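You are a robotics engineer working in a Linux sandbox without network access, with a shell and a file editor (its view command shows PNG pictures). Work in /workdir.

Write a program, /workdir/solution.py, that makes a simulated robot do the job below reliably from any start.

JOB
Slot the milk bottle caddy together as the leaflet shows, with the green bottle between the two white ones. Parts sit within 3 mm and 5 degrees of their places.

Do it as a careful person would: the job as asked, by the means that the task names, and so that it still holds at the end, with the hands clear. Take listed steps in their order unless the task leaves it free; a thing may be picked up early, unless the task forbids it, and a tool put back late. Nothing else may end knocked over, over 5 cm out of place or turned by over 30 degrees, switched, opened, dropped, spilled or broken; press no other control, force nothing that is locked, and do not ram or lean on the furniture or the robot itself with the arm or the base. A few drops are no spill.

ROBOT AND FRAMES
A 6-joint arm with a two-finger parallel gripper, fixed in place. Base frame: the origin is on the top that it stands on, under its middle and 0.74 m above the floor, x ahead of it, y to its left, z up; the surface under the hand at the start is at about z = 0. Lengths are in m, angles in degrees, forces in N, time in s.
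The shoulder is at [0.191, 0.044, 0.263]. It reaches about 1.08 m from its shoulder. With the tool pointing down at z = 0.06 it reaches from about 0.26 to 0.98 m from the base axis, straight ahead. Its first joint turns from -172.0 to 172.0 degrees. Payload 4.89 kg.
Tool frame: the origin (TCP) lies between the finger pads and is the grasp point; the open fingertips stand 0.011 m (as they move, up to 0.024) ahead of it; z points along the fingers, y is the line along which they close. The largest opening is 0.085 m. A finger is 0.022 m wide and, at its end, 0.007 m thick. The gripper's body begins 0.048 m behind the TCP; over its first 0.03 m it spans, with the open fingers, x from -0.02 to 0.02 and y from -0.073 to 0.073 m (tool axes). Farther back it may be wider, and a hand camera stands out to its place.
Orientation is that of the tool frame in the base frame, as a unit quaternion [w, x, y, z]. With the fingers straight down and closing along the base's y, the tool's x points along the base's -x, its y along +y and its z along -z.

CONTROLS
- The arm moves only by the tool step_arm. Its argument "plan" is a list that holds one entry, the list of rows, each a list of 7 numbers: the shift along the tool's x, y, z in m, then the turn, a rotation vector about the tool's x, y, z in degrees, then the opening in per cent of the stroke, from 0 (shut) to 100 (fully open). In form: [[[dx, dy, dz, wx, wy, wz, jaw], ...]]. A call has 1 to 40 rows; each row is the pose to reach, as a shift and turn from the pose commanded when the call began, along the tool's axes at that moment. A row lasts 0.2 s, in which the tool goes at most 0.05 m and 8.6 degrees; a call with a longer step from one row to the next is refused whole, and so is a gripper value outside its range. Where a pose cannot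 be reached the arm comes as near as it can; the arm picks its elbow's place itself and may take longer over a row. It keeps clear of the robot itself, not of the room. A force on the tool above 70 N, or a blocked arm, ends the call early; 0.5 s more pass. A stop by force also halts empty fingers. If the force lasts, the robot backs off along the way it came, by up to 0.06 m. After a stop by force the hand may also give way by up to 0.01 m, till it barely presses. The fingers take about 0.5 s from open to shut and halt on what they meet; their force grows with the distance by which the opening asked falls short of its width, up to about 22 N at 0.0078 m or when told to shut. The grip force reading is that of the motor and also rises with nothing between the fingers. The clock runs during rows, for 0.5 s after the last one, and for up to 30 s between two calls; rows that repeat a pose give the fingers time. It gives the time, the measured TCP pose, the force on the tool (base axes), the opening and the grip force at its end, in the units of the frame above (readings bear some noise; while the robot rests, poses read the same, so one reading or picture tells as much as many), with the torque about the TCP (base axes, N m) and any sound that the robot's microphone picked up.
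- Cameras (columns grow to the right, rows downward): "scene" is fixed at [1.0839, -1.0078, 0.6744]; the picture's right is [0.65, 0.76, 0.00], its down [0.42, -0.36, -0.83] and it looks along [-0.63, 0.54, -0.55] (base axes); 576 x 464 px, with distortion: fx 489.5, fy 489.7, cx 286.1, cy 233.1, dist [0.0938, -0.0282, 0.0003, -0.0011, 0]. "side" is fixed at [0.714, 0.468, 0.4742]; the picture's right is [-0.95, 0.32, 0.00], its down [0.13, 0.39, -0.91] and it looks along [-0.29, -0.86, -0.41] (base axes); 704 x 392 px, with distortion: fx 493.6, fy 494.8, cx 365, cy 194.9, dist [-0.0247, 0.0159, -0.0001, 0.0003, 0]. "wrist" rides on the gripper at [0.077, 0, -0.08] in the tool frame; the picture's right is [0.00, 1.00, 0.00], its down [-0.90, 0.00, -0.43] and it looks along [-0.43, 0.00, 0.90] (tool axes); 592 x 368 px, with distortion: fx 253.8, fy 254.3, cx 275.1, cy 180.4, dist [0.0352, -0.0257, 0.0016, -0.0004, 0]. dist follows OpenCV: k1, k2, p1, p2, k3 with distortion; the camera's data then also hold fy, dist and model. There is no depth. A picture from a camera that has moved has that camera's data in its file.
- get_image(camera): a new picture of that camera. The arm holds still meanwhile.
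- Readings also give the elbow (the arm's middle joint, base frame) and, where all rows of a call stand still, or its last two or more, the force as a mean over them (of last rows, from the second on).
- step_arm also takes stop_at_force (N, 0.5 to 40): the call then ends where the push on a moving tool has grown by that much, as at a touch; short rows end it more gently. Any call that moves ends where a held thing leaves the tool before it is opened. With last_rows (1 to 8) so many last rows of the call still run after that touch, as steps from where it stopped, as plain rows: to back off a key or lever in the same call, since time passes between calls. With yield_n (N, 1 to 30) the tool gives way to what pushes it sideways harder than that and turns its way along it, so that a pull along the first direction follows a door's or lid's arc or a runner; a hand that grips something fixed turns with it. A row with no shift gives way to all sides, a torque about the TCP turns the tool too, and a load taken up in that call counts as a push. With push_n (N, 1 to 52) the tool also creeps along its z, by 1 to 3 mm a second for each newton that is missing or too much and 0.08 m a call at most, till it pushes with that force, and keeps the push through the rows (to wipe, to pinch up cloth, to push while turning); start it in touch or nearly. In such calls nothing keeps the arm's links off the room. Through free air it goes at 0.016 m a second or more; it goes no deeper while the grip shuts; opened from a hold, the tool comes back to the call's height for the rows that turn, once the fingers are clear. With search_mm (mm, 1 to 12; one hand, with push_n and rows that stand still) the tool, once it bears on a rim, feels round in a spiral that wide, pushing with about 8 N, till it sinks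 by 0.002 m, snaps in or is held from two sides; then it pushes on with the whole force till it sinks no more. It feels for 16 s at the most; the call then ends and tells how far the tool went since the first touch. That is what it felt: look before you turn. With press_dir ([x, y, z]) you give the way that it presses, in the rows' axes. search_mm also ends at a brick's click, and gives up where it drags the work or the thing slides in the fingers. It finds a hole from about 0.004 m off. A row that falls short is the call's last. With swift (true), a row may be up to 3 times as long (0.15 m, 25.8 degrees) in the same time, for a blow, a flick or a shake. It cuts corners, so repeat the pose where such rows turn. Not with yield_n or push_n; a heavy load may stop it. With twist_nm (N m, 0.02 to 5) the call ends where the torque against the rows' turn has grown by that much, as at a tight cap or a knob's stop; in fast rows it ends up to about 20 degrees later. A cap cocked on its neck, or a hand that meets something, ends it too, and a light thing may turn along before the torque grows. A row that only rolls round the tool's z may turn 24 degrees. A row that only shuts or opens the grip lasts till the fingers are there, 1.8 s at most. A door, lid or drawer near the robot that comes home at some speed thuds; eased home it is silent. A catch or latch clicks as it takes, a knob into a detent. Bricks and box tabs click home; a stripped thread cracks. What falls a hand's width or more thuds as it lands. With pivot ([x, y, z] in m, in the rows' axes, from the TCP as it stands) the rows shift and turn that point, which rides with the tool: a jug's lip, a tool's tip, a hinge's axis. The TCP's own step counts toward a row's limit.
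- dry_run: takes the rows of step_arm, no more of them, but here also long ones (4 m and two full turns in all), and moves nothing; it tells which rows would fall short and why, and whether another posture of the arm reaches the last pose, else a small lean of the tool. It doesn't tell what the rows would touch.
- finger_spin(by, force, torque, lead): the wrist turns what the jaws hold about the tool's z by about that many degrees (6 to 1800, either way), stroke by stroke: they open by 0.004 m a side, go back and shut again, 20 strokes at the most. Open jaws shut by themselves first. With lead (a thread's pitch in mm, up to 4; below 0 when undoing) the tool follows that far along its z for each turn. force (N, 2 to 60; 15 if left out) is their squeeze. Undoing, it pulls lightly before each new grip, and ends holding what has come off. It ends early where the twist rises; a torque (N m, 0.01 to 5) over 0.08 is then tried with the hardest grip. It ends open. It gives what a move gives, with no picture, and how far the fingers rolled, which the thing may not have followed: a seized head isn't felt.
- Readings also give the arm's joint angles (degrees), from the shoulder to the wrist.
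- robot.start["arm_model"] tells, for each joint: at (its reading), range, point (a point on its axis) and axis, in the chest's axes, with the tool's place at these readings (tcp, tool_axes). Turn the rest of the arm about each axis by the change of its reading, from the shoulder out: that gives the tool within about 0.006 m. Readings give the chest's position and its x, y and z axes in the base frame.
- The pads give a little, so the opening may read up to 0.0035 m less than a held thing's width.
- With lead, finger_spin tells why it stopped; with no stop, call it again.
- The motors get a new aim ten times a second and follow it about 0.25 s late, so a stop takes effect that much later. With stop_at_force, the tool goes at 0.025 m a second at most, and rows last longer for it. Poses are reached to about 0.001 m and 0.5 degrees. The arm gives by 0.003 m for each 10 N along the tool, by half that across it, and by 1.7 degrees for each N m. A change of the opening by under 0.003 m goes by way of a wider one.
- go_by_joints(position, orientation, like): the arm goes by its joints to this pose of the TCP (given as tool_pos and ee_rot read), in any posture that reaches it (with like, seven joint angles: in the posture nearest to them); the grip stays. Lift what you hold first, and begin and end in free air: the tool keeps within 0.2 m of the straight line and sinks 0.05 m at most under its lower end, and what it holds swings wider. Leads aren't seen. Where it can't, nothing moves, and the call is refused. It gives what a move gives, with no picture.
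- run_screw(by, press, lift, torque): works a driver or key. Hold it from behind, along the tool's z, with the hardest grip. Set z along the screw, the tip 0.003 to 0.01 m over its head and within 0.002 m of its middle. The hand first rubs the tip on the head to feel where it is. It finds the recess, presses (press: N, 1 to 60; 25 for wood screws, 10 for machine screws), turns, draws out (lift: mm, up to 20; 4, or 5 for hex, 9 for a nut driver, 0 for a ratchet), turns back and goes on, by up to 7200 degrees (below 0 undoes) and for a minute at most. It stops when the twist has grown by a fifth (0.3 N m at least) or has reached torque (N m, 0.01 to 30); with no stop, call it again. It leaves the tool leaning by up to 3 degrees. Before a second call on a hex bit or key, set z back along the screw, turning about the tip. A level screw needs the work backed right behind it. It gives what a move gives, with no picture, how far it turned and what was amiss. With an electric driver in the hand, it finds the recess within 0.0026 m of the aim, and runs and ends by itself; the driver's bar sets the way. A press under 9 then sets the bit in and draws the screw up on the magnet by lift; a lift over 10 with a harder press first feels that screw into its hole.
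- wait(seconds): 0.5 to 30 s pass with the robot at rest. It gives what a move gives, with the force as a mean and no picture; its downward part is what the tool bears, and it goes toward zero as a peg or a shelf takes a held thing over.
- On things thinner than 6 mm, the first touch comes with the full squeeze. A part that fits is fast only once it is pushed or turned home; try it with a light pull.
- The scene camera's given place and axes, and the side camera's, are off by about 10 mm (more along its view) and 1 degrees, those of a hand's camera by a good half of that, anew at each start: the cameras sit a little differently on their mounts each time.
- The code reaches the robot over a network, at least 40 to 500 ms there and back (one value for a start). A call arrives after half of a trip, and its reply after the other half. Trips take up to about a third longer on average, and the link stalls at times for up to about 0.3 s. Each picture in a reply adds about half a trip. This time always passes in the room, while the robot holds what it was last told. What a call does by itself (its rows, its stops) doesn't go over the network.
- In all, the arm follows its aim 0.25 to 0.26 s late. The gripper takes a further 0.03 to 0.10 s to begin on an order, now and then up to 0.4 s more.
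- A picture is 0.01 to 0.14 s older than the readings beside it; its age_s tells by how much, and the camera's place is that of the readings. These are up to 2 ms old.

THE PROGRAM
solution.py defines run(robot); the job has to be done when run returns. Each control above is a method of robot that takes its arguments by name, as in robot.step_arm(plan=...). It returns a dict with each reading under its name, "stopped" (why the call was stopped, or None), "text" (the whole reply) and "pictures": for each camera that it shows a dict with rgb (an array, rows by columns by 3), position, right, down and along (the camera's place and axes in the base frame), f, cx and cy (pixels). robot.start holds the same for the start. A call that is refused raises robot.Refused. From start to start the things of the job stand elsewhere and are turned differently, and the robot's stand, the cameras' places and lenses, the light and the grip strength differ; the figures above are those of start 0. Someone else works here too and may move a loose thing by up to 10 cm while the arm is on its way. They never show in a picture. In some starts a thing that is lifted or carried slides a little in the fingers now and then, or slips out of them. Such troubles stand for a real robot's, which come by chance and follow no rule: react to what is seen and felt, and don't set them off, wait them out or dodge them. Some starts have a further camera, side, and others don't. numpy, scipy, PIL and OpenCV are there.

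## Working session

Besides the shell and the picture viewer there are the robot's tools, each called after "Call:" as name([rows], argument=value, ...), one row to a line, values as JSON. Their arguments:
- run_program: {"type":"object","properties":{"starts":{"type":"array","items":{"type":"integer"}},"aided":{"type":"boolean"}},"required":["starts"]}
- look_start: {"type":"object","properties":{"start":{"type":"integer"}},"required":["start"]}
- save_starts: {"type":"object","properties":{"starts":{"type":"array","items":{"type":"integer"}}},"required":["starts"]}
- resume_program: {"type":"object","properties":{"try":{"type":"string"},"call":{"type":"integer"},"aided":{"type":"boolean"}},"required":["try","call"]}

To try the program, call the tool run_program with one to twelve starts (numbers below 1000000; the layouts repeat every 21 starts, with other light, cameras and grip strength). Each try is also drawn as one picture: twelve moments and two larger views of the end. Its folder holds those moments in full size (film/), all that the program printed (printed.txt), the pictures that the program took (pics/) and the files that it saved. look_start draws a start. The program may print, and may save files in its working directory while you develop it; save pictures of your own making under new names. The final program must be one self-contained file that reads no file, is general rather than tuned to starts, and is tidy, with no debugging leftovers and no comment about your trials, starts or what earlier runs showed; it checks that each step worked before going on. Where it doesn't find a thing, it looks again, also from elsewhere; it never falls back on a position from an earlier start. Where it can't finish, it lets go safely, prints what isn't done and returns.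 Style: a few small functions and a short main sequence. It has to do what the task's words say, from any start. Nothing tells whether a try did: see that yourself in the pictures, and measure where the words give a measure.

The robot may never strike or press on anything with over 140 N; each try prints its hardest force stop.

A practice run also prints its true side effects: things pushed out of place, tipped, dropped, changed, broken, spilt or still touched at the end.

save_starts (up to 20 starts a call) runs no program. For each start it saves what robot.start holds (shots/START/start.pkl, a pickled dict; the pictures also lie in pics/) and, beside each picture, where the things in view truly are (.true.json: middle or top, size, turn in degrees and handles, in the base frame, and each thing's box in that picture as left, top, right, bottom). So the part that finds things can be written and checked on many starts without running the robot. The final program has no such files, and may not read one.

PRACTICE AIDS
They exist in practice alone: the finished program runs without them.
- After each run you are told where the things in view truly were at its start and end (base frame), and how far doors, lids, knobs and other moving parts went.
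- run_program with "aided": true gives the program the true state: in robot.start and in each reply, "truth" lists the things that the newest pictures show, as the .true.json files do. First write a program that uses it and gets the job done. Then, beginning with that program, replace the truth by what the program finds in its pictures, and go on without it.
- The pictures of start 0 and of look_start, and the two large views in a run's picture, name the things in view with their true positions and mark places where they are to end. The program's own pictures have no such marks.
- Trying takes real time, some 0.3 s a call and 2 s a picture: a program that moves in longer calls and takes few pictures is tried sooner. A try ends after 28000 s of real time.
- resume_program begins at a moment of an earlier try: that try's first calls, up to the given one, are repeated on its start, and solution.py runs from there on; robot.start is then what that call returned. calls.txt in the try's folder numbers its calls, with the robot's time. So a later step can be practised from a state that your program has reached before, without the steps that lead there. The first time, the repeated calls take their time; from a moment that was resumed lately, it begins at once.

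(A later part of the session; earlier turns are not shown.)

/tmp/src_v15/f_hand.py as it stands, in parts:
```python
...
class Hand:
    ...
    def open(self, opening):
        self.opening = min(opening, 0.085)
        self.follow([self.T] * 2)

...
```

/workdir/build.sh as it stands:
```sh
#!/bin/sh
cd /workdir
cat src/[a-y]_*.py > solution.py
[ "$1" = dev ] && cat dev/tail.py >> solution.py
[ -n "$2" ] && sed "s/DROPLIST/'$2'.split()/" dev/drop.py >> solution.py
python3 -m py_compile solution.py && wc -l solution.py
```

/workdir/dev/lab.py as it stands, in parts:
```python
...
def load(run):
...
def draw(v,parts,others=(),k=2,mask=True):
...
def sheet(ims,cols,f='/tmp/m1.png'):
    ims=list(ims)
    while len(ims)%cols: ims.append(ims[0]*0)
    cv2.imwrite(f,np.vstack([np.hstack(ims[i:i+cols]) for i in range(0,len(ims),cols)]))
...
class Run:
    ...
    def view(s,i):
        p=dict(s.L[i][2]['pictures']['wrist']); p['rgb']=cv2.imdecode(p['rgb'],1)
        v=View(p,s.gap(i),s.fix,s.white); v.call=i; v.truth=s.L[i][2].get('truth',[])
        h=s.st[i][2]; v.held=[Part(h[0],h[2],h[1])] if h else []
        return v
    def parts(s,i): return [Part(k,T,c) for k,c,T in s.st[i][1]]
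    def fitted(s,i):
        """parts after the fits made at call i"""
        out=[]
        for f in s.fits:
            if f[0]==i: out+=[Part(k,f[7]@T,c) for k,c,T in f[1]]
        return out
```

```bash
cd /workdir; cat src/g_job.py; cat dev/tail.py dev/drop.py dev/res.py
```

```text
# ---------------------------------------------------------------- the job

# The leaflet's steps after the floor: the part, its colour and its seats on the floor.
STEPS = [('board', 'walnut', [mm(x, 0, 6) @ turn('z', 90) for x in (-99, 99)]),
         ('rail', 'white', [mm(0, y, 30) for y in (-33.5, 33.5)]),
         ('bottle', 'white', [mm(x, 0, 6) for x in (-60, 60)]),
         ('bottle', 'green', [mm(z=6)]),
         ('handle', 'oak', [mm(z=127)])]
# Heights (mm) over its place at which a part is carried, is lined up, counts as in, and may be let go of to look;
# and the points that must line up.
Entry = namedtuple('Entry', 'hover lined_up seated caught points')
ENTRY = {'board': Entry(40, 16, 4, 7, [(-25, 0, 0), (25, 0, 0)]), 'bottle': Entry(85, 19, 5, 8, [(0, 0, 0)]),
         'rail': Entry(90, 52, 9, 15, [(-99, 0, 20), (99, 0, 20)]), 'handle': Entry(55, 34, 6, 12, [(-99, 0, 10), (99, 0, 10)]),
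         'lying': Entry(35, 10, 4, 12, [(0, 0, 30)])}
NUDGES = [(0, 0), (0, 0), (1.3, 0), (-1.3, 0), (0, 1.3), (0, -1.3), (2.5, 0), (-2.5, 0), (0, 2.5), (0, -2.5)]
# Points on the table, with the yaw, lean and distance from which the survey looks at them.
SURVEY = [(0.34, -0.78, 35, 0, 0.42), (0.44, -0.68, 35, 0, 0.42), (0.2, -0.62, 0, 30, 0.5), (0.41, -0.48, 0, 0, 0.42),
          (0.2, -0.42, 0, 30, 0.5), (0.31, -0.28, 0, 0, 0.42), (0.42, -0.16, 0, 0, 0.42), (0.34, -0.02, 0, 0, 0.42)]
# How far (mm, degrees) things may be off: lying on the table, and sliding or swinging between the pads.
LEVEL = np.array([4, 4, 0.3, 0.03, 0.03, 2])
SHIFT = (3, 3, 2, 1, 1, 2)
SLIDE = {'board': (3, 0.4, 3, 0.5, 5, 0.5), 'bottle': (2, 0.4, 3, 1, 3, 0.01),
         'rail': (1, 0.3, 7, 0.3, 0.5, 0.3), 'handle': (1, 0.3, 5, 0.3, 0.5, 0.3)}


def alike_poses(kind, T):
    return [T @ turn('z', yaw) for yaw in range(0, 360, 15 if kind == 'bottle' else 180)]


def misfit(part, T):
    """How far (m) a part's farthest point is from where it would be in a pose, or in one just like it."""
    X = part_balls(part.kind)[:, :3]
    return min(length(apply(part.T, X) - apply(U, X)).max() for U in alike_poses(part.kind, T))


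class Scene:
    """Keeps track of the things on the table and moves the hand among them."""

    def __init__(self, robot):
        self.hand, self.random = Hand(robot), np.random.default_rng(0)
        self.caddy, self.loose, self.blocks, self.views = [], [], [], []
        # Until the leaflet is found, the hand keeps out of the whole back of the table.
        self.leaflets = [Part('leaflet', mm(280, y, 0) @ turn('z', 90) @ turn('x', -30)) for y in (-400, -700)]
        self.held = self.grasp = self.taken_from = None
        self.spots, self.failed = [], []

    @property
    def floor(self):
        return self.caddy[0]

    def things(self, *but):
        return [p for p in self.caddy + self.loose + self.blocks + self.leaflets if p not in but]

    def carried(self, T=np.eye(4)):
        """The held part with the tool at this pose."""
        return self.held and self.held.at(T @ inv(self.grasp.T))

    def check_grip(self):
        if self.held:
            self.held.T = self.hand.T @ inv(self.grasp.T)
            if not self.hand.grips(self.grasp):
                raise Trouble(f'the {self.held.kind} slipped out of the fingers')

    def move(self, T, step=0.015):
        self.hand.move(T, step)
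        self.check_grip()

    def go(self, T):
        for corner in route(self.hand.T, T, self.hand.gap, self.things(self.held), self.carried()):
            self.move(corner, 0.03)

    def look(self):
        view = self.hand.look()
        self.check_grip()
        view.held = [self.carried(self.hand.T)] if self.held else []
        return view

    def look_from(self, poses):
        """A view from the first of these poses that has room."""
        ease = slack(poses, self.hand.gap, self.things(self.held), self.carried())
        for best in np.argsort(-np.minimum(ease, 1), kind='stable')[:4]:
            with suppress(NoWay):
                self.go(poses[best])
                return self.look()
        raise NoWay('the camera cannot be brought into place')

    def tour(self, stations):
        """A view from each station that the arm can get to. A station is a choice of poses."""
        views = []
        for poses in stations:
            with suppress(NoWay):
                views.append(self.look_from(poses))
        if not views:
            raise NoWay('the camera cannot be brought into place')
        return views

    def look_around(self, place, yaws, distance):
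        """Views of a place from several sides."""
        return self.tour([sight(place, tool(yaw + aside, lean), distance + farther)
                          for asides in ((0, 20, -20, 45, -45), (80, -80, 120, -120))
                          for farther in (0, 0.06) for aside in asides for lean in (20, 5, -15)] for yaw in yaws)

    def look_aside(self, part, hover):
        """A view from beside a pose of the tool, where most of a part shows past the hand and what it holds."""
        lens, heading = self.views[-1], turn('z', arm(hover)[1])

        def shown(T):
            camera = T @ MOUNT @ self.hand.fix
            X = apply(part.T, visible_edges(part, camera[:3, 3])[0])
            u = lens.project(X, camera)
            blocking = self.things(part, self.held) + ([self.carried(T)] if self.held else [])
            hidden = np.any([p.hides(X, camera[:3, 3], 0) for p in blocking], axis=0)
            return (lens.shows(u) & (u[:, 1] < 200) & ~hidden).sum() / length(camera[:3, 3] - part.middle) ** 0.5

        poses = [heading @ mm(*shift) @ inv(heading) @ hover
                 for shift in product((-70, 0, 70), (-110, -60, 60, 110), (20, 70))]
        return self.look_from(sorted(poses, key=shown, reverse=True))

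    def scan(self):
        """Looks over the whole table, a little differently each time."""
        self.go(pose((0, 0, max(0, 0.32 - self.hand.T[2, 3]))) @ self.hand.T)
        stations = SURVEY + self.random.uniform(-1, 1, (len(SURVEY), 5)) * (0.02, 0.02, 15, 4, 0) * bool(self.views)
        self.views = self.tour([sight((x, y, 0), tool(yaw, lean + more), distance) for more in (0, 8, -8, -16)]
                               for x, y, yaw, lean, distance in stations[::1 if self.hand.T[1, 3] < -0.4 else -1])

    def note_leaflet(self):
        leaflet = find_leaflet(self.views)
        if leaflet:
            self.leaflets = [leaflet]

    def measure_camera(self):
        """Finds the floor and measures the camera's place on it. False if the views do not agree."""
        self.scan()
        self.hand.white = table_colour(self.views)
        for view in self.views:
            view.adjust(self.hand.fix, self.hand.white)
        self.note_leaflet()
        near = []
        for _ in range(2):
            guessed = resting(self.views, 'floor', 'walnut')
            self.caddy = confirmed(guessed, self.views, self.leaflets, (6, 6, 12, 0.1, 0.1, 2))[:1]
            if not self.caddy:
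                return False
            self.floor.T[2, 3] = 0
            if not near:
                near = self.look_around(self.floor.middle, (60, -20, -100, -190), 0.26)
                self.views += near
            self.hand.fix = calibrate(self.floor, self.views, self.leaflets, self.hand.fix, self.hand.white)
            self.note_leaflet()
        return min(agreement([trace(view, self.floor, self.leaflets, 2)]) for view in near) > SEEN

    def survey(self):
        if not any(self.measure_camera() for _ in range(3)):
            raise Stuck("the caddy's floor was not found")
        missing = []
        for kind, colour, seats in STEPS:
            found = confirmed(resting(self.views, kind, colour), self.views, self.things())[:len(seats)]
            self.loose += found
            missing += [Part(kind, self.floor.T, colour) for _ in seats[len(found):]]
        for part in missing:
            self.loose.append(part.at(self.search(part)))
        self.blocks = [Part('blocks', p.T) for p in self.loose if p.kind == 'rail']
        self.spots = [p.middle * (1, 1, 0) + 0.003 * UP for p in self.loose if p.kind in ('board', 'bottle')]

    def sweeps(self, place):
        """Ever wider looks for a thing: views of the area round its last place, then of the whole table."""
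        x, y, _ = place
        yaws = self.random.uniform(-20, 20) + np.array([60, 0, -60])
        yield self.look_around(np.array([x, y, 0.03]), yaws, 0.33), (x - 0.2, x + 0.2, y - 0.2, y + 0.2)
        for _ in range(2):
            self.scan()
            yield self.views, TABLE

    def search(self, part, hints=()):
        """The pose of a part that may not be where it was thought to be."""
        for views, area in self.sweeps(part.middle):
            guessed = [p for p in resting(views, part.kind, part.colour, area, rests=2, supports=(2, 18))
                       if room(p.balls, self.leaflets).min() > -0.008]
            found = confirmed([part.at(T) for T in hints] + guessed, views, self.things(part), (5, 5, 6, 5, 5, 3))
            if found:
                return found[0].T
        raise Stuck(f'a {part.colour} {part.kind} was not found')

    def refit(self, part, views, spread):
        motion, score = fit([part], views, self.things(part), spread)
        if score > SEEN:
            part.T = motion @ part.T
        return score > SEEN

    def fit_caddy(self, views, spread, guess=np.eye(4)):
        """How well the caddy's frame agrees with the views, and its motion, starting from a guessed one."""
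        caddy = [p.at(guess @ p.T) for p in self.caddy]
        frame, rest = caddy[:3], caddy[3:] + self.things(self.held, *self.caddy)
        motion, score = fit(frame, views, rest, spread)
        return score, motion @ guess

    def refit_caddy(self, views, spread=LEVEL, guess=np.eye(4)):
        score, motion = self.fit_caddy(views, spread, guess)
        for part in self.caddy if score > SEEN else []:
            part.T = motion @ part.T
        return score

    def find_caddy(self):
        """Looks whether the caddy has been moved, and where to."""
        floor = self.floor
        for views, area in self.sweeps(floor.middle):
            guessed = [min(alike_poses('floor', p.T), key=lambda T: length(rotvec(inv(T) @ floor.T)))
                       for p in resting(views, 'floor', 'walnut', area, supports=(1000 * floor.T[2, 3],))]
            motions = [T @ mm(x) @ inv(floor.T) for T in [floor.T] + guessed for x in (0, -60, 60)]
            best = max(motions, key=lambda motion: self.fit_caddy(views, 2 * LEVEL, motion)[0])
            if self.refit_caddy(views, 2 * LEVEL, best) > SEEN:
                return
        raise Stuck('the caddy was not found')

    def refit_held(self, view, spread, swings=(0,)):
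        """Measures how the part sits between the pads, where it can slide, and swing by about these angles."""
        closing, up = self.hand.T[:3, 1], away(self.hand.T)
        frame = pose((self.hand.T @ mm(z=12))[:3, 3], np.array([np.cross(closing, up), closing, up]).T)
        view, best, start = copy(view), SEEN, self.held.T
        view.held = []
        for swing in swings:
            part = self.held.at(frame @ turn('y', swing) @ inv(frame) @ start)
            motion, score = fit([part], [view], self.things(self.held), spread, frame, reach=16)
            if score > best:
                best, self.held.T = score, motion @ part.T
        self.grasp = self.grasp._replace(T=inv(self.held.T) @ self.hand.T)

    def gone(self, part, views):
        """Whether the views should show a part and do not."""
        others = self.things(part, self.held)
        return exposure(part, views, others) > 60 and fit([part], views, others, SHIFT)[1] < SEEN / 2


class Job(Scene):
    """Moves the parts."""

    def stages(self, part, spare):
        """Poses in which a part may be put down to be taken in another grasp, with their costs."""
        floor, others = self.floor.T, self.things(part, self.floor)
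        if part.kind == 'bottle':
            return [(length(spot - part.middle), T)
                    for spot in self.free_spots(part)[:3] for T in alike_poses('bottle', pose(spot))]
        if part.kind != 'board':
            across = RESTS[part.kind][1][0] @ inv(MIDDLE[part.kind])
            return [(0, floor @ mm(z=152) @ turn('z', yaw) @ across) for yaw in (0, 180)]
        lying = [(abs(x) / 250, floor @ mm(x, 0, 24) @ turn('z', yaw) @ FLAT @ mm(z=-55))
                 for x in (0, -50, 50) for yaw in range(0, 360, 30)]
        return ([(cost, T) for cost, T in lying if room(part.at(T).balls, others).min() > 0.015]
                + [(0.5, T) for seat in spare for T in alike_poses('board', floor @ seat)])

    def free_spots(self, part):
        """The level places that boards and bottles have left, the roomiest first."""
        def width(spot):
            return min(p.distance(spot[None] + 0.03 * UP)[0] for p in self.things(part))
        return sorted((spot for spot in self.spots if width(spot) > 0.04), key=width, reverse=True)

    def plan(self, part, seat, spare):
        goals = alike_poses(part.kind, self.floor.T @ seat)
        return Planner(part, self.things(part), self.failed).way(goals, self.stages(part, spare))

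    def approach(self, part, grasp):
        """Brings the open hand to a part and measures where the part and its neighbours are."""
        self.hand.open(grasp.width + 0.016)
        hover = backed(part.T @ grasp.T, 45)
        if hover[2, 2] < -0.3:
            views = [self.look_aside(part, hover), self.look_from([hover])]
        else:
            views = self.look_around(part.middle, (30, -30), 0.2)
        for other in self.loose:
            if other is not part and length(other.middle - part.middle) < 0.2 and self.gone(other, views):
                before, other.T = other.T, self.search(other, [other.T])
                if misfit(other, before) > 0.01:
                    raise Trouble(f'a {other.kind} nearby has been moved')
        if not self.refit(part, views, SHIFT) or agreement([trace(views[-1], part, self.things(part), 2)]) < 0.7 * SEEN:
            raise Trouble(f'the {part.kind} is not where it was')
        if length((hover - self.hand.T)[:3, 3]) > 0.01:
            self.go(hover)

    def pick(self, part, grasp):
        self.approach(part, grasp)
        hand, T = self.hand, part.T @ grasp.T
        hand.settle(backed(T, 22 if T[2, 2] < -0.3 else 42), np.array([(0, 0, 0.02)]), away(T))
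        hand.feel(pose(away(T) * -hand.over(T, away(T)) / 1000), 4)
        if hand.over(T, away(T)) < 7:
            hand.open(0)
        if not hand.grips(grasp):
            raise Trouble(f'the fingers did not get round the {part.kind}')
        offset = inv(hand.T) @ T
        centring = twist(np.r_[offset[:3, 3], rotvec(offset)] * (0, 1, 0, 1, 0, 1))
        self.held, self.grasp, self.taken_from = part, grasp._replace(T=inv(part.T) @ hand.T @ centring), part.T
        if swings(part, T):
            self.move(mm(z=90) @ hand.T, 0.008)
< truncated lines 295-298 >
...8)

    def hover_over(self, goals, height):
        """Carries the held part over the best of these poses on the floor, and checks where the floor is."""
        planner = Planner(self.held, self.things(self.held), self.failed)
        T = planner.best_goal(self.grasp, [self.floor.T @ S for S in goals], self.hand.T)
        goal, hover = inv(self.floor.T) @ T, mm(z=height) @ T @ self.grasp.T
        views = [self.look_aside(self.floor, hover)]
        if not self.gone(self.floor, views):
            views.append(self.look_from([hover]))
            self.refit_held(views[1], SLIDE[self.held.kind])
        if len(views) < 2 or self.refit_caddy(views) < SEEN:
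            raise Trouble('the caddy is not where it was')
        return goal

    def lower(self, goal, entry):
        """Lines the held part up and lowers it; where it lands on a rim, tries again a little aside."""
        hand, part = self.hand, self.held
        for attempt, nudge in enumerate(NUDGES):
            self.move(mm(z=entry.lined_up) @ self.floor.T @ goal @ self.grasp.T, 0.008)
            view = self.look()
            self.refit_held(view, SLIDE[part.kind])
            if self.refit_caddy([view], LEVEL / 4) < SEEN / 3:
                raise Trouble('the caddy is not where it was')
            T = self.floor.T @ mm(*nudge) @ goal @ self.grasp.T
            hand.settle(mm(z=entry.lined_up) @ T, apply(inv(self.grasp.T), np.divide(entry.points, 1000)))
            hand.feel(mm(z=-hand.over(T) - 7), 8)
            self.check_grip()
            if hand.over(T) < (entry.caught if attempt else entry.seated):
                return
            hand.rise(entry.lined_up - hand.over(T))
        self.failed.append(T)
        raise Trouble(f'the {part.kind} does not go in')

    def release(self):
        """Opens the hand and takes it clear."""
        self.held = None
        self.hand.open(max(self.hand.gap + 0.012, self.hand.opening))
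        with suppress(NoWay):
            self.hand.move(backed(self.hand.T, 45), 0.008)

    def place(self, part, goals):
        """Puts the held part into the best of these poses on the floor."""
        lying = abs(goals[0][2, 2]) < 0.5
        entry = ENTRY['lying' if lying else part.kind]
        goal = self.hover_over(goals, entry.hover)
        self.lower(goal, entry)
        part.T = self.floor.T @ goal
        self.release()
        if not lying:
            views = [self.look(), self.look_aside(part, self.hand.T)]
            self.refit_caddy(views)
            part.T = self.floor.T @ goal
            if not self.refit(part, views, (1.5, 1.5, 6, 2, 2, 1)):
                raise Trouble(f'the {part.kind} is not seen in its seat')

    def set_down(self, T):
        """Puts the held part down in this pose on the table."""
        self.go(mm(z=35) @ T @ self.grasp.T)
        self.refit_held(self.look(), SLIDE[self.held.kind])
        self.hand.settle(mm(z=20) @ T @ self.grasp.T, np.zeros((1, 3)))
        self.hand.feel(mm(z=-30), 5)
        self.check_grip()
        self.release()

    def let_go(self):
        """Frees the hand. What it still holds is put back or on a free spot; what it has lost is taken to have fallen."""
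        if self.held and self.hand.grips(self.grasp):
            part = self.held
            drop = -UP * room(part.balls, []).min()
            spare = [pose(spot - part.middle * (1, 1, 0) + drop) @ part.T for spot in self.free_spots(part)]
            for T in [self.taken_from] + spare:
                with suppress(NoWay):
                    return self.set_down(T)
            self.hand.feel(pose(drop), 5)
        if self.held:
            self.held.T = pose(-UP * room(self.held.balls, []).min()) @ self.held.T
        return self.release()

    def make_room(self):
        """Pushes the leaflet back a little while it rests on the floor or stands right against it."""
        leaflet = self.leaflets[0]
        back = unit(leaflet.T[:3, 1] * (1, 1, 0))
        corners = apply(self.floor.T, np.array(list(product((-0.12, 0.12), (-0.047, 0.047), (0.018,)))))
        overlap = apply(inv(leaflet.T), corners)[:, 1].max() / (leaflet.T[:3, 1] @ back)
        if len(self.leaflets) > 1 or overlap < -0.005:
            return
        tips = apply(leaflet.T, np.array([0, 0, 0.06])) - 0.036 * back
        self.hand.open(0)
        self.go(pose(tips + tip(0) * UP) @ tool(np.degrees(np.arctan2(back[1], back[0])), 0))
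        self.hand.feel(pose(back * (0.025 + min(overlap + 0.014, 0.04))), 12)
        self.hand.move(pose(0.04 * UP - 0.06 * back) @ self.hand.T)
        self.scan()
        self.note_leaflet()

    def transfer(self, part, seat, spare):
        """Makes the next move of a part on the way to its seat."""
        way = self.plan(part, seat, spare)
        if way.cost == np.inf:
            raise Stuck(f'the hand has no room to move the {part.colour} {part.kind}')
        tried = part.T @ way.grasp.T
        try:
            self.pick(part, way.grasp)
            if way.stage is None:
                self.place(part, alike_poses(part.kind, seat))
            elif part.kind == 'bottle':
                self.set_down(way.stage)
            else:
                self.place(part, [inv(self.floor.T) @ way.stage])
        except Trouble:
            self.failed.append(tried)
            raise

    def assemble(self, kind, colour, seats):
        """Puts one part into the seat that is hardest to get at, and returns the seats that are left."""
        part = min((p for p in self.loose if (p.kind, p.colour) == (kind, colour)),
                   key=lambda p: length(p.middle - self.floor.middle))
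        seat = max(seats, key=lambda seat: self.plan(part, seat, [S for S in seats if S is not seat]).cost)
        spare, lost = [S for S in seats if S is not seat], False
        for _ in range(16):
            try:
                if lost:
                    self.let_go()
                    self.find_caddy()
                    part.T, lost = self.search(part, [before] + [self.floor.T @ S for S in seats]), False
                else:
                    before = part.T
                    self.transfer(part, seat, spare)
            except Trouble as why:
                print(f'Trying again: {why}.')
                lost = True
            if not lost and misfit(part, self.floor.T @ seat) < 0.0028:
                part.T = self.floor.T @ seat
                self.loose.remove(part)
                self.caddy.append(part)
                return spare
        raise Stuck(f'the {colour} {kind} did not go into its seat')

    def check(self):
        """Looks at the finished caddy from two sides, and names the parts that are not in their seats."""
        views = self.look_around(self.floor.T[:3, 3] + (0, 0, 0.07), (40, -50), 0.3)
        self.refit_caddy(views)
        amiss = []
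        for part in self.caddy[1:]:
            seat = part.T
            if not self.refit(part, views, (1.5, 1.5, 4, 1, 1, 0.01)) or misfit(part, seat) > 0.004:
                amiss.append(f'{part.colour} {part.kind}')
        if amiss:
            raise Stuck('not seen in its seat: ' + ', '.join(amiss))


def run(robot):
    job = Job(robot)
    try:
        job.survey()
        job.make_room()
        for kind, colour, seats in STEPS:
            while seats:
                seats = job.assemble(kind, colour, seats)
        job.check()
        print('The caddy is together.')
    except (Stuck, Trouble, robot.Refused) as why:
        with suppress(Trouble, robot.Refused):
            job.let_go()
        print(f'Not finished: {why}. Still loose:', ', '.join(f'{p.colour} {p.kind}' for p in job.loose) or 'nothing')


# ======================= development only
import pickle, time, traceback
np.set_printoptions(precision=1, suppress=True, linewidth=200)
_run, _T = run, open('trace.txt', 'w')
class Recorder:
    def __init__(s, robot):
        s.r, s.start, s.Refused, s.log, s.truth, s.t = robot, robot.start, robot.Refused, [('start', {}, robot.start)], [], 0
    def __getattr__(s, name):
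        def call(**kw):
            r = getattr(s.r, name)(**kw)
            e = dict(r)
            if name == 'get_image':
                s.truth = r.get('truth', [])
                e['pictures'] = {c: dict(p, rgb=cv2.imencode('.png', p['rgb'])[1]) for c, p in r['pictures'].items()}
            s.t = r.get('t', s.t)
            s.log.append((name, kw, e))
            if r.get('stopped') and 'as much as was asked' not in r['stopped']: say('   stop', r['stopped'][:90], r.get('ft_force'))
            snd = [l for l in r.get('text', '').split('\n') if 'sound' in l or 'heard' in l]
            if snd: say('   SOUND', snd)
            return r
        return call
def say(*a):
    print(f'[{len(REC.log) - 1} {REC.t:.0f}]', *a, file=_T, flush=True)
NAMES = {'floor': 'caddy floor', 'board': 'caddy end board', 'rail': 'caddy side rail', 'handle': 'caddy handle'}
def err(p):
    c = (p.T @ (mm(z=73) if p.kind == 'board' else MIDDLE[p.kind]))[:3, 3]
    ts = [t for t in REC.truth if t['name'] == NAMES.get(p.kind, f'{p.colour} milk bottle')]
    if not ts: return f'{p.kind}@{c * 1000}'
    t = min(ts, key=lambda t: length(c - t['centre']))
    yaw = (np.degrees(np.arctan2(p.T[1, 0], p.T[0, 0])) - t['yaw'] + 90) % 180 - 90
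    return f"{p.kind} err {(c - t['centre']) * 1000} yaw {0 if p.kind == 'bottle' else yaw:.1f} tilt {np.degrees(np.arccos(min(1, p.T[2, 2]))):.1f}/{t['tilt']}"
_fit = fit
SCORES = []
def fit(parts, views, others, spread, frame=None, reach=10):
    m, s = _fit(parts, views, others, spread, frame, reach)
    c = parts[0].middle
    SCORES.append(f'{s:.2f} d{(apply(m, c) - c) * 1000} r{np.degrees(length(rotvec(m))):.1f}')
    FITS.append((len(REC.log) - 1, [(p.kind, p.colour, p.T.copy()) for p in parts], [v.call for v in views],
                 [(p.kind, p.colour, p.T.copy()) for p in others], spread, frame, reach, m, s))
    return m, s
FITS, STATES = [], []
_look = Hand.look
def _l(self):
    v = _look(self); v.call = len(REC.log) - 1
    return v
Hand.look = _l
_slook = Scene.look
def _sl(self):
    v = _slook(self)
    STATES.append((v.call, [(p.kind, p.colour, p.T.copy()) for p in self.things()], self.held and (self.held.kind, self.held.colour, self.held.T.copy()), self.hand.fix.copy(), self.hand.white))
    return v
Scene.look = _sl
def wrap(cls, name, before=None, after=None):
    f = getattr(cls, name)
    def g(self, *a, **k):
        if before: say(name, before(self, *a, **k))
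        try:
            r = f(self, *a, **k)
        except Exception as e:
            say(name, 'raised', repr(e)); raise
        if after: say(name, '->', after(self, r, *a, **k))
        return r
    setattr(cls, name, g)
wrap(Scene, 'refit', after=lambda s, r, p, *a: f'{SCORES[-1]} {err(p)}')
wrap(Scene, 'refit_caddy', after=lambda s, r, *a: f'{SCORES[-1]} {err(s.floor)}')
_rh = Scene.refit_held
def _r(s, *a):
    n = len(SCORES); r = _rh(s, *a)
    say('refit_held ->', max(SCORES[n:]), err(s.held), 'n', len(SCORES) - n)
    return r
Scene.refit_held = _r
wrap(Scene, 'find_caddy', after=lambda s, r: err(s.floor))
wrap(Scene, 'search', before=lambda s, p, *a: f'{p.colour} {p.kind}', after=lambda s, r, p, *a: err(p.at(r)))
wrap(Scene, 'measure_camera', after=lambda s, r: f'{r} fix {s.hand.fix[:3, 3] * 1000} leaflets {len(s.leaflets)}')
wrap(Scene, 'survey', after=lambda s, r: [f'{p.kind}{p.middle * 1000}' for p in s.caddy + s.loose])
wrap(Job, 'plan', after=lambda s, r, p, *a: f"{p.kind} cost {r.cost:.2f} g{[i for i, g in enumerate(grasps(p.kind)) if g is r.grasp]} stage {r.stage is not None}")
wrap(Job, 'pick', before=lambda s, p, g: f'==== {p.colour} {p.kind}')
wrap(Job, 'let_go', before=lambda s: '')
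wrap(Job, 'check', before=lambda s: '')
_feel = Hand.feel
def _f(self, shift, force):
    T = shift @ self.T; _feel(self, shift, force)
    say(f"feel left {(self.T - T)[:3, 3] * 1000} r {np.degrees(rotvec(self.T @ inv(T)))} gap {self.gap}")
Hand.feel = _f
_settle = Hand.settle
def _s(self, T, points, *a):
    n = len(REC.log); _settle(self, T, points, *a)
    say('settle', len(REC.log) - n, ((apply(self.T, points) - apply(T, points)) * 1000).ravel())
Hand.settle = _s
def run(robot):
    global REC
    REC = Recorder(robot)
    REC.log[0] = ('start', {}, {k: v for k, v in robot.start.items() if k != 'pictures'})
    t0 = time.process_time()
    try:
        _run(REC)
    except Exception:
        print(traceback.format_exc()[-900:])
    finally:
        print(f'calls {len(REC.log)} t {REC.t:.0f} cpu {time.process_time() - t0:.0f}')
        pickle.dump(REC.log, open('log.pkl', 'wb')); pickle.dump((STATES, FITS), open('fits.pkl', 'wb'))


# practice fixture: lets go of parts in mid-air so that picking them up again can be tried
DROPS = DROPLIST
_rng = np.random.default_rng(int(time.time()))
_hover = Job.hover_over
def _h(self, goals, height):
    k = self.held.kind
    if k in DROPS and abs(goals[0][2, 2]) > 0.5 and not getattr(self.held, 'dropped', 0):
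        DROPS.remove(k); self.held.dropped = 1
        for _ in range(200):
            a, b = self.held.middle, self.floor.middle
            shift = (b - a) * (1, 1, 0) * _rng.uniform(0.1, 0.8) + (*_rng.normal(size=2) * 0.03, _rng.uniform(0.0, 0.04))
            T = pose(self.hand.T[:3, 3] + shift) @ turn('z', _rng.uniform(-30, 30)) @ turn('x', _rng.uniform(-25, 25)) @ pose(R=self.hand.T[:3, :3])
            p = self.carried(T)
            if slack([T], self.hand.gap, self.things(self.held), self.carried())[0] > 0.5 and 0.28 < p.middle[0] < 0.46 and room(p.at(pose(-UP * (room(p.balls, []).min() - 0.01)) @ p.T).balls, [q for q in self.things(self.held) if q.kind != 'blocks']).min() > 0.004: break
        self.go(T); self.hand.open(self.hand.gap + 0.02); self.hand.open(0)
        say('DROPPED', k); self.check_grip()
    return _hover(self, goals, height)
Job.hover_over = _h
_asm = Job.assemble
def _a(self, kind, colour, seats):
    try:
        return _asm(self, kind, colour, seats)
    except Stuck as e:
        print('STUCK', e); say('STUCK', e); self.let_go()
        self.loose.remove(min((p for p in self.loose if (p.kind, p.colour) == (kind, colour)), key=lambda p: -getattr(p, 'dropped', 0)))
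        return seats[1:]
Job.assemble = _a
import sys,glob,re
for d in sorted(glob.glob(f'/workdir/runs/{sys.argv[1]}_*')):
    print('==',d.split('/')[-1])
    for l in open(d+'/trace.txt'):
        l=l.rstrip()
        m=re.search(r'-> (\d\.\d\d) d',l); e=re.search(r'err \[(.*?)\]',l); f=re.search(r'feel left \[(.*?)\]',l)
        odd=any(w in l for w in ('raised','stop','SOUND','let_go','search','False'+' fix'))
        if m and float(m.group(1))<float(sys.argv[2] if len(sys.argv)>2 else .3): odd=True
        if e and max(abs(float(x)) for x in e.group(1).split())>(5 if 'held' in l else 3): odd=True
        if f and float(f.group(1).split()[2])>11: odd=True
        if 'pick ====' in l: last=l.split('====')[1]
        if odd: print('  ',l[:150],'<'+last if 'feel' in l else '')
```

```bash
cd /workdir; sed -n 218,230p src/g_job.py; ./build.sh dev; ls runs | wc -l
```

```text
        """Measures how the part sits between the pads, where it can slide, and swing by about these angles."""
        closing, up = self.hand.T[:3, 1], away(self.hand.T)
        frame = pose((self.hand.T @ mm(z=12))[:3, 3], np.array([np.cross(closing, up), closing, up]).T)
        view, best, start = copy(view), SEEN, self.held.T
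        view.held = []
        for swing in swings:
            part = self.held.at(frame @ turn('y', swing) @ inv(frame) @ start)
            motion, score = fit([part], [view], self.things(self.held), spread, frame, reach=16)
            if score > best:
                best, self.held.T = score, motion @ part.T
        self.grasp = self.grasp._replace(T=inv(self.held.T) @ self.hand.T)

    def gone(self, part, views):
1371 solution.py
57
```

Call:
run_program(starts=[0,27,30], aided=true)

```text
start 0: the program ran to its end; ended at 550 s after 322 calls; force stops 0; side effects: none; picture: runs/019_start0/film.png
truly, at the start (base frame, m): caddy floor middle [0.384, -0.414, 0.009], turned -154.0 degrees; caddy end board middle [0.348, -0.824, 0.01], turned 97.0 degrees; caddy side rail middle [0.394, -0.074, 0.024], turned -178.0 degrees; caddy end board middle [0.333, -0.697, 0.01], turned 97.0 degrees; caddy side rail middle [0.397, -0.015, 0.024], turned -178.0 degrees; caddy handle middle [0.386, -0.137, 0.015], turned -180.0 degrees; white milk bottle middle [0.485, -0.657, 0.054], turned -173.0 degrees; green milk bottle middle [0.507, -0.839, 0.054], turned 164.0 degrees; white milk bottle middle [0.495, -0.742, 0.054], turned -173.0 degrees; caddy leaflet middle [0.176, -0.439, 0.143], turned 98.0 degrees; caddy board tray middle [0.403, -0.757, 0.007], turned 98.0 degrees
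truly, at the end (base frame, m): caddy floor middle [0.385, -0.414, 0.009], turned -153.0 degrees; caddy end board middle [0.473, -0.37, 0.079], turned 117.0 degrees; caddy side rail middle [0.37, -0.385, 0.05], turned -153.0 degrees; caddy end board middle [0.296, -0.459, 0.079], turned 117.0 degrees; caddy side rail middle [0.4, -0.445, 0.05], turned -153.0 degrees; caddy handle middle [0.385, -0.415, 0.138], turned -153.0 degrees; white milk bottle middle [0.331, -0.44, 0.056], turned 169.0 degrees; green milk bottle middle [0.385, -0.414, 0.056], turned 176.0 degrees; white milk bottle middle [0.438, -0.388, 0.056], turned 153.0 degrees; caddy board tray middle [0.403, -0.757, 0.007], turned 98.0 degrees; caddy leaflet middle [0.139, -0.432, 0.133], turned 105.0 degrees
The caddy is together.
calls 323 t 550 cpu 73

start 27: the program ran to its end; ended at 845 s after 403 calls; force stops 0; side effects: none; picture: runs/019_start27/film.png
truly, at the start (base frame, m): caddy floor middle [0.323, -0.436, 0.009], turned -111.0 degrees; caddy end board middle [0.31, -0.895, 0.01], turned 91.0 degrees; caddy side rail middle [0.334, -0.106, 0.024], turned 170.0 degrees; caddy end board middle [0.308, -0.767, 0.01], turned 91.0 degrees; caddy side rail middle [0.345, -0.047, 0.024], turned 170.0 degrees; caddy handle middle [0.323, -0.173, 0.015], turned 170.0 degrees; white milk bottle middle [0.464, -0.743, 0.054], turned -179.0 degrees; green milk bottle middle [0.467, -0.913, 0.054], turned -179.0 degrees; white milk bottle middle [0.486, -0.815, 0.054], turned -87.0 degrees; caddy leaflet middle [0.004, -0.441, 0.133], turned 92.0 degrees
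truly, at the end (base frame, m): caddy floor middle [0.324, -0.437, 0.009], turned -111.0 degrees; caddy end board middle [0.359, -0.345, 0.079], turned 159.0 degrees; caddy side rail middle [0.292, -0.425, 0.05], turned -111.0 degrees; caddy end board middle [0.288, -0.53, 0.079], turned 159.0 degrees; caddy side rail middle [0.355, -0.45, 0.05], turned -111.0 degrees; caddy handle middle [0.324, -0.437, 0.138], turned -111.0 degrees; white milk bottle middle [0.302, -0.493, 0.056], turned 174.0 degrees; green milk bottle middle [0.323, -0.438, 0.056], turned -171.0 degrees; white milk bottle middle [0.345, -0.382, 0.056], turned -17.0 degrees; caddy board tray middle [0.37, -0.83, 0.007], turned 91.0 degrees; caddy leaflet middle [0.004, -0.441, 0.133], turned 92.0 degrees
Trying again: the caddy is not where it was.
Trying again: the camera cannot be brought into place.
The caddy is together.
calls 404 t 844 cpu 158

start 30: the program ran to its end; ended at 633 s after 368 calls; force stops 0; side effects: none; picture: runs/019_start30/film.png
truly, at the start (base frame, m): caddy floor middle [0.438, -0.422, 0.009], turned -28.0 degrees; caddy end board middle [0.336, -0.799, 0.01], turned 91.0 degrees; caddy side rail middle [0.419, -0.089, 0.024], turned -174.0 degrees; caddy end board middle [0.333, -0.671, 0.01], turned 91.0 degrees; caddy side rail middle [0.413, -0.029, 0.024], turned -174.0 degrees; caddy handle middle [0.457, -0.15, 0.015], turned 170.0 degrees; white milk bottle middle [0.489, -0.646, 0.054], turned -179.0 degrees; green milk bottle middle [0.472, -0.817, 0.054], turned -165.0 degrees; white milk bottle middle [0.491, -0.731, 0.054], turned -179.0 degrees; caddy leaflet middle [0.148, -0.385, 0.133], turned 81.0 degrees; caddy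 board tray middle [0.396, -0.733, 0.007], turned 91.0 degrees
truly, at the end (base frame, m): caddy floor middle [0.438, -0.421, 0.009], turned -29.0 degrees; caddy end board middle [0.352, -0.373, 0.079], turned 61.0 degrees; caddy side rail middle [0.455, -0.392, 0.05], turned 151.0 degrees; caddy end board middle [0.525, -0.468, 0.079], turned 61.0 degrees; caddy side rail middle [0.423, -0.45, 0.05], turned 151.0 degrees; caddy handle middle [0.438, -0.42, 0.138], turned 151.0 degrees; white milk bottle middle [0.491, -0.451, 0.056], turned 142.0 degrees; green milk bottle middle [0.439, -0.42, 0.056], turned -164.0 degrees; white milk bottle middle [0.386, -0.391, 0.056], turned 122.0 degrees; caddy board tray middle [0.396, -0.733, 0.007], turned 91.0 degrees; caddy leaflet middle [0.148, -0.385, 0.133], turned 81.0 degrees
Trying again: the bottle is not where it was.
The caddy is together.
calls 369 t 632 cpu 74
```

```bash
cd /workdir; export OMP_NUM_THREADS=1; python3 dev/res.py 019; grep -n "raised" runs/019_start27/trace.txt
```

```text
== 019_start0
   [107 198] refit_caddy -> 0.25 d[ 0.2 -0.1  0. ] r0.3 floor err [ 0.3 -0.5 -0.1] yaw -0.6 tilt 0.0/0 
== 019_start27
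   [284 540] let_go 
   [300 578] search green bottle 
   [310 618] search -> bottle err [ 0.  -1.4  0.9] yaw 0.0 tilt 0.3/0 
   [311 625] pick raised NoWay('the camera cannot be brought into place') 
   [311 625] let_go 
   [321 681] search green bottle 
   [331 717] search -> bottle err [ 0.  -1.4  0.8] yaw 0.0 tilt 0.3/0 
   [378 801] refit_held -> 0.26 d[ 0.   0.1 -0. ] r0.1 handle err [-0.1 -0.8 -0.9] yaw -0.1 tilt 0.5/1 n 1 
== 019_start30
   [226 385] refit -> 0.22 d[-0.8  0.2  0.7] r0.2 bottle err [71.   0.5  0.5] yaw 0.0 tilt 0.1/0 
   [226 385] pick raised Trouble('the bottle is not where it was') 
   [226 385] let_go 
   [234 400] search white bottle 
   [240 418] search -> bottle err [ 1.  -0.1  0.5] yaw 0.0 tilt 0.2/0 
137:[311 625] pick raised NoWay('the camera cannot be brought into place')
```

```bash
cd /workdir; sed -n 105,160p runs/019_start27/trace.txt | cut -c1-190; echo; sed -n '/^\[2[12][0-9]/p' runs/019_start30/trace.txt | cut -c1-170
```

```text
[231 434] plan -> bottle cost 1.10 g[121] stage False
[231 434] plan -> bottle cost 1.10 g[121] stage False
[231 434] pick ==== white bottle
[238 458] refit -> 0.51 d[-0.1  0.1  1. ] r0.1 bottle err [ 0.  -1.4  1. ] yaw 0.0 tilt 0.3/0
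[242 464] settle 4 [-0.4 -0.2  1.7]
[243 468] feel left [-0.3  0.1 -0.8] r [ 0.1 -0.   0.1] gap 0.0516
[245 470] refit_held -> 0.45 d[ 0.3 -0.1  0.1] r0.1 bottle err [-0.1 -0.8  0.8] yaw 0.0 tilt 0.1/0 n 1
[250 479] refit_held -> 0.42 d[0.1 0.1 0.7] r0.3 bottle err [ 1.  -0.3  0.7] yaw 0.0 tilt 0.1/0 n 1
[250 479] refit_caddy -> 0.49 d[ 0.2  0.3 -0.1] r0.1 floor err [-0.2 -1.4 -0.2] yaw -0.1 tilt 0.0/0
[252 482] refit_held -> 0.37 d[-0.1 -0.1  0.1] r0.1 bottle err [ 0.1 -0.5  1. ] yaw 0.0 tilt 0.2/0 n 1
[252 482] refit_caddy -> 0.46 d[ 0.  -0.3  0. ] r0.1 floor err [-0.2 -1.7 -0.2] yaw -0.0 tilt 0.0/0
[259 491] settle 7 [ 0.1  0.4 -1.3]
[260 494] feel left [-0.6 -0.2  8.7] r [ 0.  -0.1 -0. ] gap 0.0345
[265 501] refit_caddy -> 0.43 d[0.1 0.3 0.1] r0.1 floor err [-0.  -1.4 -0.1] yaw -0.2 tilt 0.0/0
[265 501] refit -> 0.48 d[-0.2  0.2  1. ] r0.2 bottle err [ 0.4 -0.2  0.9] yaw 0.0 tilt 0.2/0
[265 501] plan -> bottle cost 1.20 g[110] stage False
[265 501] plan -> bottle cost 1.20 g[110] stage False
[265 501] pick ==== green bottle
[271 518] refit -> 0.58 d[-0.1  0.4  1.4] r0.3 bottle err [-0.1 -0.7  1.1] yaw 0.0 tilt 0.3/0
[277 527] settle 6 [ 0.   0.1 -0. ]
[278 530] feel left [ 1.  -0.4  0.8] r [-0.1  0.  -0.1] gap 0.0511
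[280 532] refit_held -> 0.42 d[-0.1 -0.1 -0. ] r0.1 bottle err [ 0.2 -0.8  1.7] yaw 0.0 tilt 0.4/0 n 1
[284 540] let_go 
[287 547] refit_held -> 0.43 d[-0.4  0.2 -0.2] r0.6 bottle err [-0.6 -0.7  0.6] yaw 0.0 tilt 0.6/0 n 1
[290 551] settle 3 [-0.5  0.1  0. ]
[291 555] feel left [-0.2 -1.1 10. ] r [0. 0. 0.] gap 0.0338
[300 578] refit_caddy -> 0.45 d[-0.3 -0.1 -0.2] r1.1 floor err [-0.4 -1.5 -0.3] yaw -0.1 tilt 0.0/0
[300 578] find_caddy -> floor err [-0.4 -1.5 -0.3] yaw -0.1 tilt 0.0/0
[300 578] search green bottle
[310 618] search -> bottle err [ 0.  -1.4  0.9] yaw 0.0 tilt 0.3/0
[310 618] plan -> bottle cost 1.26 g[74] stage False
[310 618] pick ==== green bottle
[311 625] pick raised NoWay('the camera cannot be brought into place')
[311 625] let_go 
[321 681] refit_caddy -> 0.46 d[ 0.1  0.1 -0. ] r0.0 floor err [-0.3 -1.4 -0.3] yaw -0.0 tilt 0.0/0
[321 681] find_caddy -> floor err [-0.3 -1.4 -0.3] yaw -0.0 tilt 0.0/0
[321 681] search green bottle
[331 717] search -> bottle err [ 0.  -1.4  0.8] yaw 0.0 tilt 0.3/0
[331 717] plan -> bottle cost 1.27 g[122] stage False
[331 717] pick ==== green bottle
[337 730] refit -> 0.56 d[-0.2  0.   0.2] r0.3 bottle err [-0.2 -1.4  1. ] yaw 0.0 tilt 0.3/0
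[343 738] settle 6 [ 0.3 -0.4 -0.2]
[344 742] feel left [-0.2  0.4  1.1] r [-0. -0.  0.] gap 0.0517
[346 743] refit_held -> 0.42 d[ 0.2 -0.3  0.1] r0.0 bottle err [-0.1 -0.6  1.1] yaw 0.0 tilt 0.3/0 n 1
[352 755] refit_held -> 0.49 d[-0.  -0.1  0.6] r0.3 bottle err [-0.7 -1.3  1. ] yaw 0.0 tilt 0.6/0 n 1
[352 755] refit_caddy -> 0.54 d[ 0.1 -0.1  0.3] r0.1 floor err [-0.2 -1.5 -0. ] yaw -0.1 tilt 0.0/0
[354 758] refit_held -> 0.48 d[-0.1 -0.   0.4] r0.1 bottle err [ 0.  -0.8  1.5] yaw 0.0 tilt 0.3/0 n 1
[354 758] refit_caddy -> 0.49 d[-0.  -0.3  0. ] r0.0 floor err [-0.3 -1.8  0. ] yaw -0.1 tilt 0.0/0
[359 765] settle 5 [ 0.4 -0.   0.5]
[360 768] feel left [-0.4 -0.3  8.7] r [-0.   0.   0.1] gap 0.0348
[365 775] refit_caddy -> 0.50 d[-0.1 -0.2  0.2] r0.0 floor err [-0.4 -2.   0.2] yaw -0.1 tilt 0.0/0
[365 775] refit -> 0.54 d[-0.5 -0.1  2. ] r0.3 bottle err [ 0.1 -1.2  2.1] yaw 0.0 tilt 0.4/0
[365 775] plan -> handle cost 1.09 g[10] stage False
[365 775] plan -> handle cost 1.09 g[10] stage False
[365 775] pick ==== oak handle
[372 792] refit -> 0.46 d[ 0.2  1.1 -0.4] r0.9 handle err [-0.2 -1.  -0.8] yaw 0.1 tilt 0.5/0

[215 357] settle 9 [ 0.1  0.7 -0.3 -0.3  0.   0.1]
[216 364] feel left [1.5 0.  8.6] r [-0. -0.  0.] gap 0.0083
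[221 369] refit_caddy -> 0.41 d[0.2 0.9 0. ] r0.1 floor err [ 1.6  0.2 -0. ] yaw 0.3 tilt 0.0/0
[221 369] refit -> 0.64 d[-0.1 -0.1  0.4] r0.6 rail err [ 0.5 -0.3  0.4] yaw 0.2 tilt 0.6/0
[221 369] plan -> bottle cost 1.00 g[12] stage False
[221 369] plan -> bottle cost 1.00 g[12] stage False
[221 369] plan -> bottle cost 1.00 g[12] stage False
[221 369] pick ==== white bottle
[226 385] refit -> 0.22 d[-0.8  0.2  0.7] r0.2 bottle err [71.   0.5  0.5] yaw 0.0 tilt 0.1/0
[226 385] pick raised Trouble('the bottle is not where it was')
[226 385] let_go 
```

```bash
cd /workdir; export OMP_NUM_THREADS=1; cat dev/show.py; cat dev/lab.py; python3 - <<'E'
import pickle
S,F=pickle.load(open('runs/019_start27/fits.pkl','rb'))
for f in F:
    if 280<=f[0]<=286: print(f[0],[p[:2] for p in f[1]],f[2],round(f[-1],2))
S,F=pickle.load(open('runs/019_start30/fits.pkl','rb'))
for f in F:
    if 222<=f[0]<=227: print(f[0],[p[:2] for p in f[1]],f[2],round(f[-1],2))
E
```

```text
exec(open('/workdir/dev/lab.py').read())
R=Run(sys.argv[1]); ims=[]; k=float(sys.argv[3]) if len(sys.argv)>3 else 1
for i in eval(sys.argv[2]):
    v=R.view(i); v.held=[]
    ims.append(draw(v,R.fitted(i) or R.parts(i),k=k) if len(sys.argv)<5 else draw(v,[],k=k,mask=False))
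sheet(ims,1 if k>=2 or len(ims)==1 else 2 if len(ims)<7 else 3)
import sys,pickle,glob,time,os
for f in sorted(glob.glob('/workdir/src/[a-y]_*.py')): exec(compile(open(f).read(),f,'exec'))
np.set_printoptions(precision=2,suppress=True,linewidth=200)
def from_truth(t):
    n=t['name']; c=np.array(t['centre']); Y=turn('z',t['yaw'])
    if n=='caddy floor': return Part('floor',pose(c)@Y@mm(z=-9),'walnut')
    if n=='caddy end board':
        if t['tilt']>45: return Part('board',pose(c)@Y@turn('z',180)@turn('x',90)@mm(z=-73),'walnut')
        return Part('board',pose(c)@Y@mm(z=-73),'walnut')
    if n=='caddy side rail': return Part('rail',pose(c)@Y@mm(z=-20),'white')
    if n=='caddy handle': return Part('handle',pose(c)@Y@mm(z=-11),'oak')
    if 'bottle' in n: return Part('bottle',pose(c)@mm(z=-50),n.split()[0])
    if n=='caddy leaflet': return Part('leaflet',pose([c[0],c[1],0.001+(t['tilt']>0)*0.01])@Y@mm(y=-96)@turn('x',-36))
def load(run):
    L=pickle.load(open(f'/workdir/runs/{run}/log.pkl','rb')); V=[]; gap=0.085; seen={}
    for i,(n,kw,r) in enumerate(L):
        if not isinstance(r,dict): continue
        gap=r.get('finger_gap',gap)
        if n=='get_image':
            p=dict(r['pictures']['wrist']); p['rgb']=cv2.imdecode(p['rgb'],1)
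            v=View(p,gap,np.eye(4)); v.call=i; v.truth=r.get('truth',[]); V.append(v)
        if len(V)<=8:
            for t in r.get('truth',[]): seen.setdefault((t['name'],tuple(np.round(t['centre'],2))),t)
    return V,[p for p in map(from_truth,seen.values()) if p]
def draw(v,parts,others=(),k=2,mask=True):
    im=cv2.resize(np.clip(v.rgb*170,0,255).astype(np.uint8)[...,::-1],None,fx=k,fy=k,interpolation=cv2.INTER_CUBIC)
    if mask:
        c,_=cv2.findContours(cv2.resize((1-v.clear).astype(np.uint8),None,fx=k,fy=k),cv2.RETR_LIST,cv2.CHAIN_APPROX_SIMPLE); cv2.drawContours(im,c,-1,(255,0,0),1)
    for p in parts:
        if p.kind not in EDGES:
            for b in BOXES[p.kind]:
                X=np.array([b[:3]+b[3:6]*np.array(s) for s in [(-1,0,-1),(1,0,-1),(1,0,1),(-1,0,1),(-1,0,-1)]]); X=np.vstack([np.linspace(a,c,60) for a,c in zip(X,X[1:])])
                for u in v.project(apply(p.T,X)):
                    if np.abs(u).max()<2000: cv2.circle(im,tuple(((u+.5)*k-.5).round().astype(int).tolist()),1,(255,0,255),-1)
            continue
        t=trace(v,p,[q for q in list(parts)+list(others) if q is not p],2)
        if t:
            s=(t.weights*np.exp(-.5*(t.offsets/.8)**2)).max(1)
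            for u,a in zip(t.pixels,s): cv2.circle(im,tuple((((u+.5)*k-.5)*16).round().astype(int).tolist()),14,(0,255,0) if a>.3 else (0,0,255),-1,cv2.LINE_AA,4)
    cv2.putText(im,str(getattr(v,'call','')),(5,20),0,.7,(0,255,255),2)
    return im
def sheet(ims,cols,f='/tmp/m1.png'):
    ims=list(ims)
    while len(ims)%cols: ims.append(ims[0]*0)
    cv2.imwrite(f,np.vstack([np.hstack(ims[i:i+cols]) for i in range(0,len(ims),cols)]))
STARTS=[0,1,3,4,5,6,8,9,12,14,15,19]
class Run:
    def __init__(s,run):
        s.L=pickle.load(open(f'/workdir/runs/{run}/log.pkl','rb')); st,s.fits=pickle.load(open(f'/workdir/runs/{run}/fits.pkl','rb')); s.st={x[0]:x for x in st}
        s.fix,s.white=st[-1][3],st[-1][4]
    def gap(s,i):
        while 'finger_gap' not in s.L[i][2]: i-=1
        return s.L[i][2]['finger_gap']
    def view(s,i):
        p=dict(s.L[i][2]['pictures']['wrist']); p['rgb']=cv2.imdecode(p['rgb'],1)
        v=View(p,s.gap(i),s.fix,s.white); v.call=i; v.truth=s.L[i][2].get('truth',[])
        h=s.st[i][2]; v.held=[Part(h[0],h[2],h[1])] if h else []
        return v
    def parts(s,i): return [Part(k,T,c) for k,c,T in s.st[i][1]]
    def fitted(s,i):
        """parts after the fits made at call i"""
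        out=[]
        for f in s.fits:
            if f[0]==i: out+=[Part(k,f[7]@T,c) for k,c,T in f[1]]
        return out
280 [('bottle', 'green')] [280] 0.42
284 [('floor', 'walnut')] [284] 0.1
226 [('bottle', 'white')] [224, 226] 0.4
226 [('bottle', 'white')] [224, 226] 0.22
```

```bash
cd /workdir; export OMP_NUM_THREADS=1; python3 - <<'E'
exec(open('/workdir/dev/lab.py').read())
A=Run('019_start27'); B=Run('019_start30')
v=A.view(284); ims=[draw(v,[p for p in A.parts(284) if p.kind in('floor','board')],[p for p in A.parts(284) if p.kind not in('floor','board')],k=1.5)]
for i in (224,226):
    v=B.view(i); ims.append(draw(v,B.fitted(226),k=1.5))
sheet(ims,2)
E
```

```text
(no output)
```

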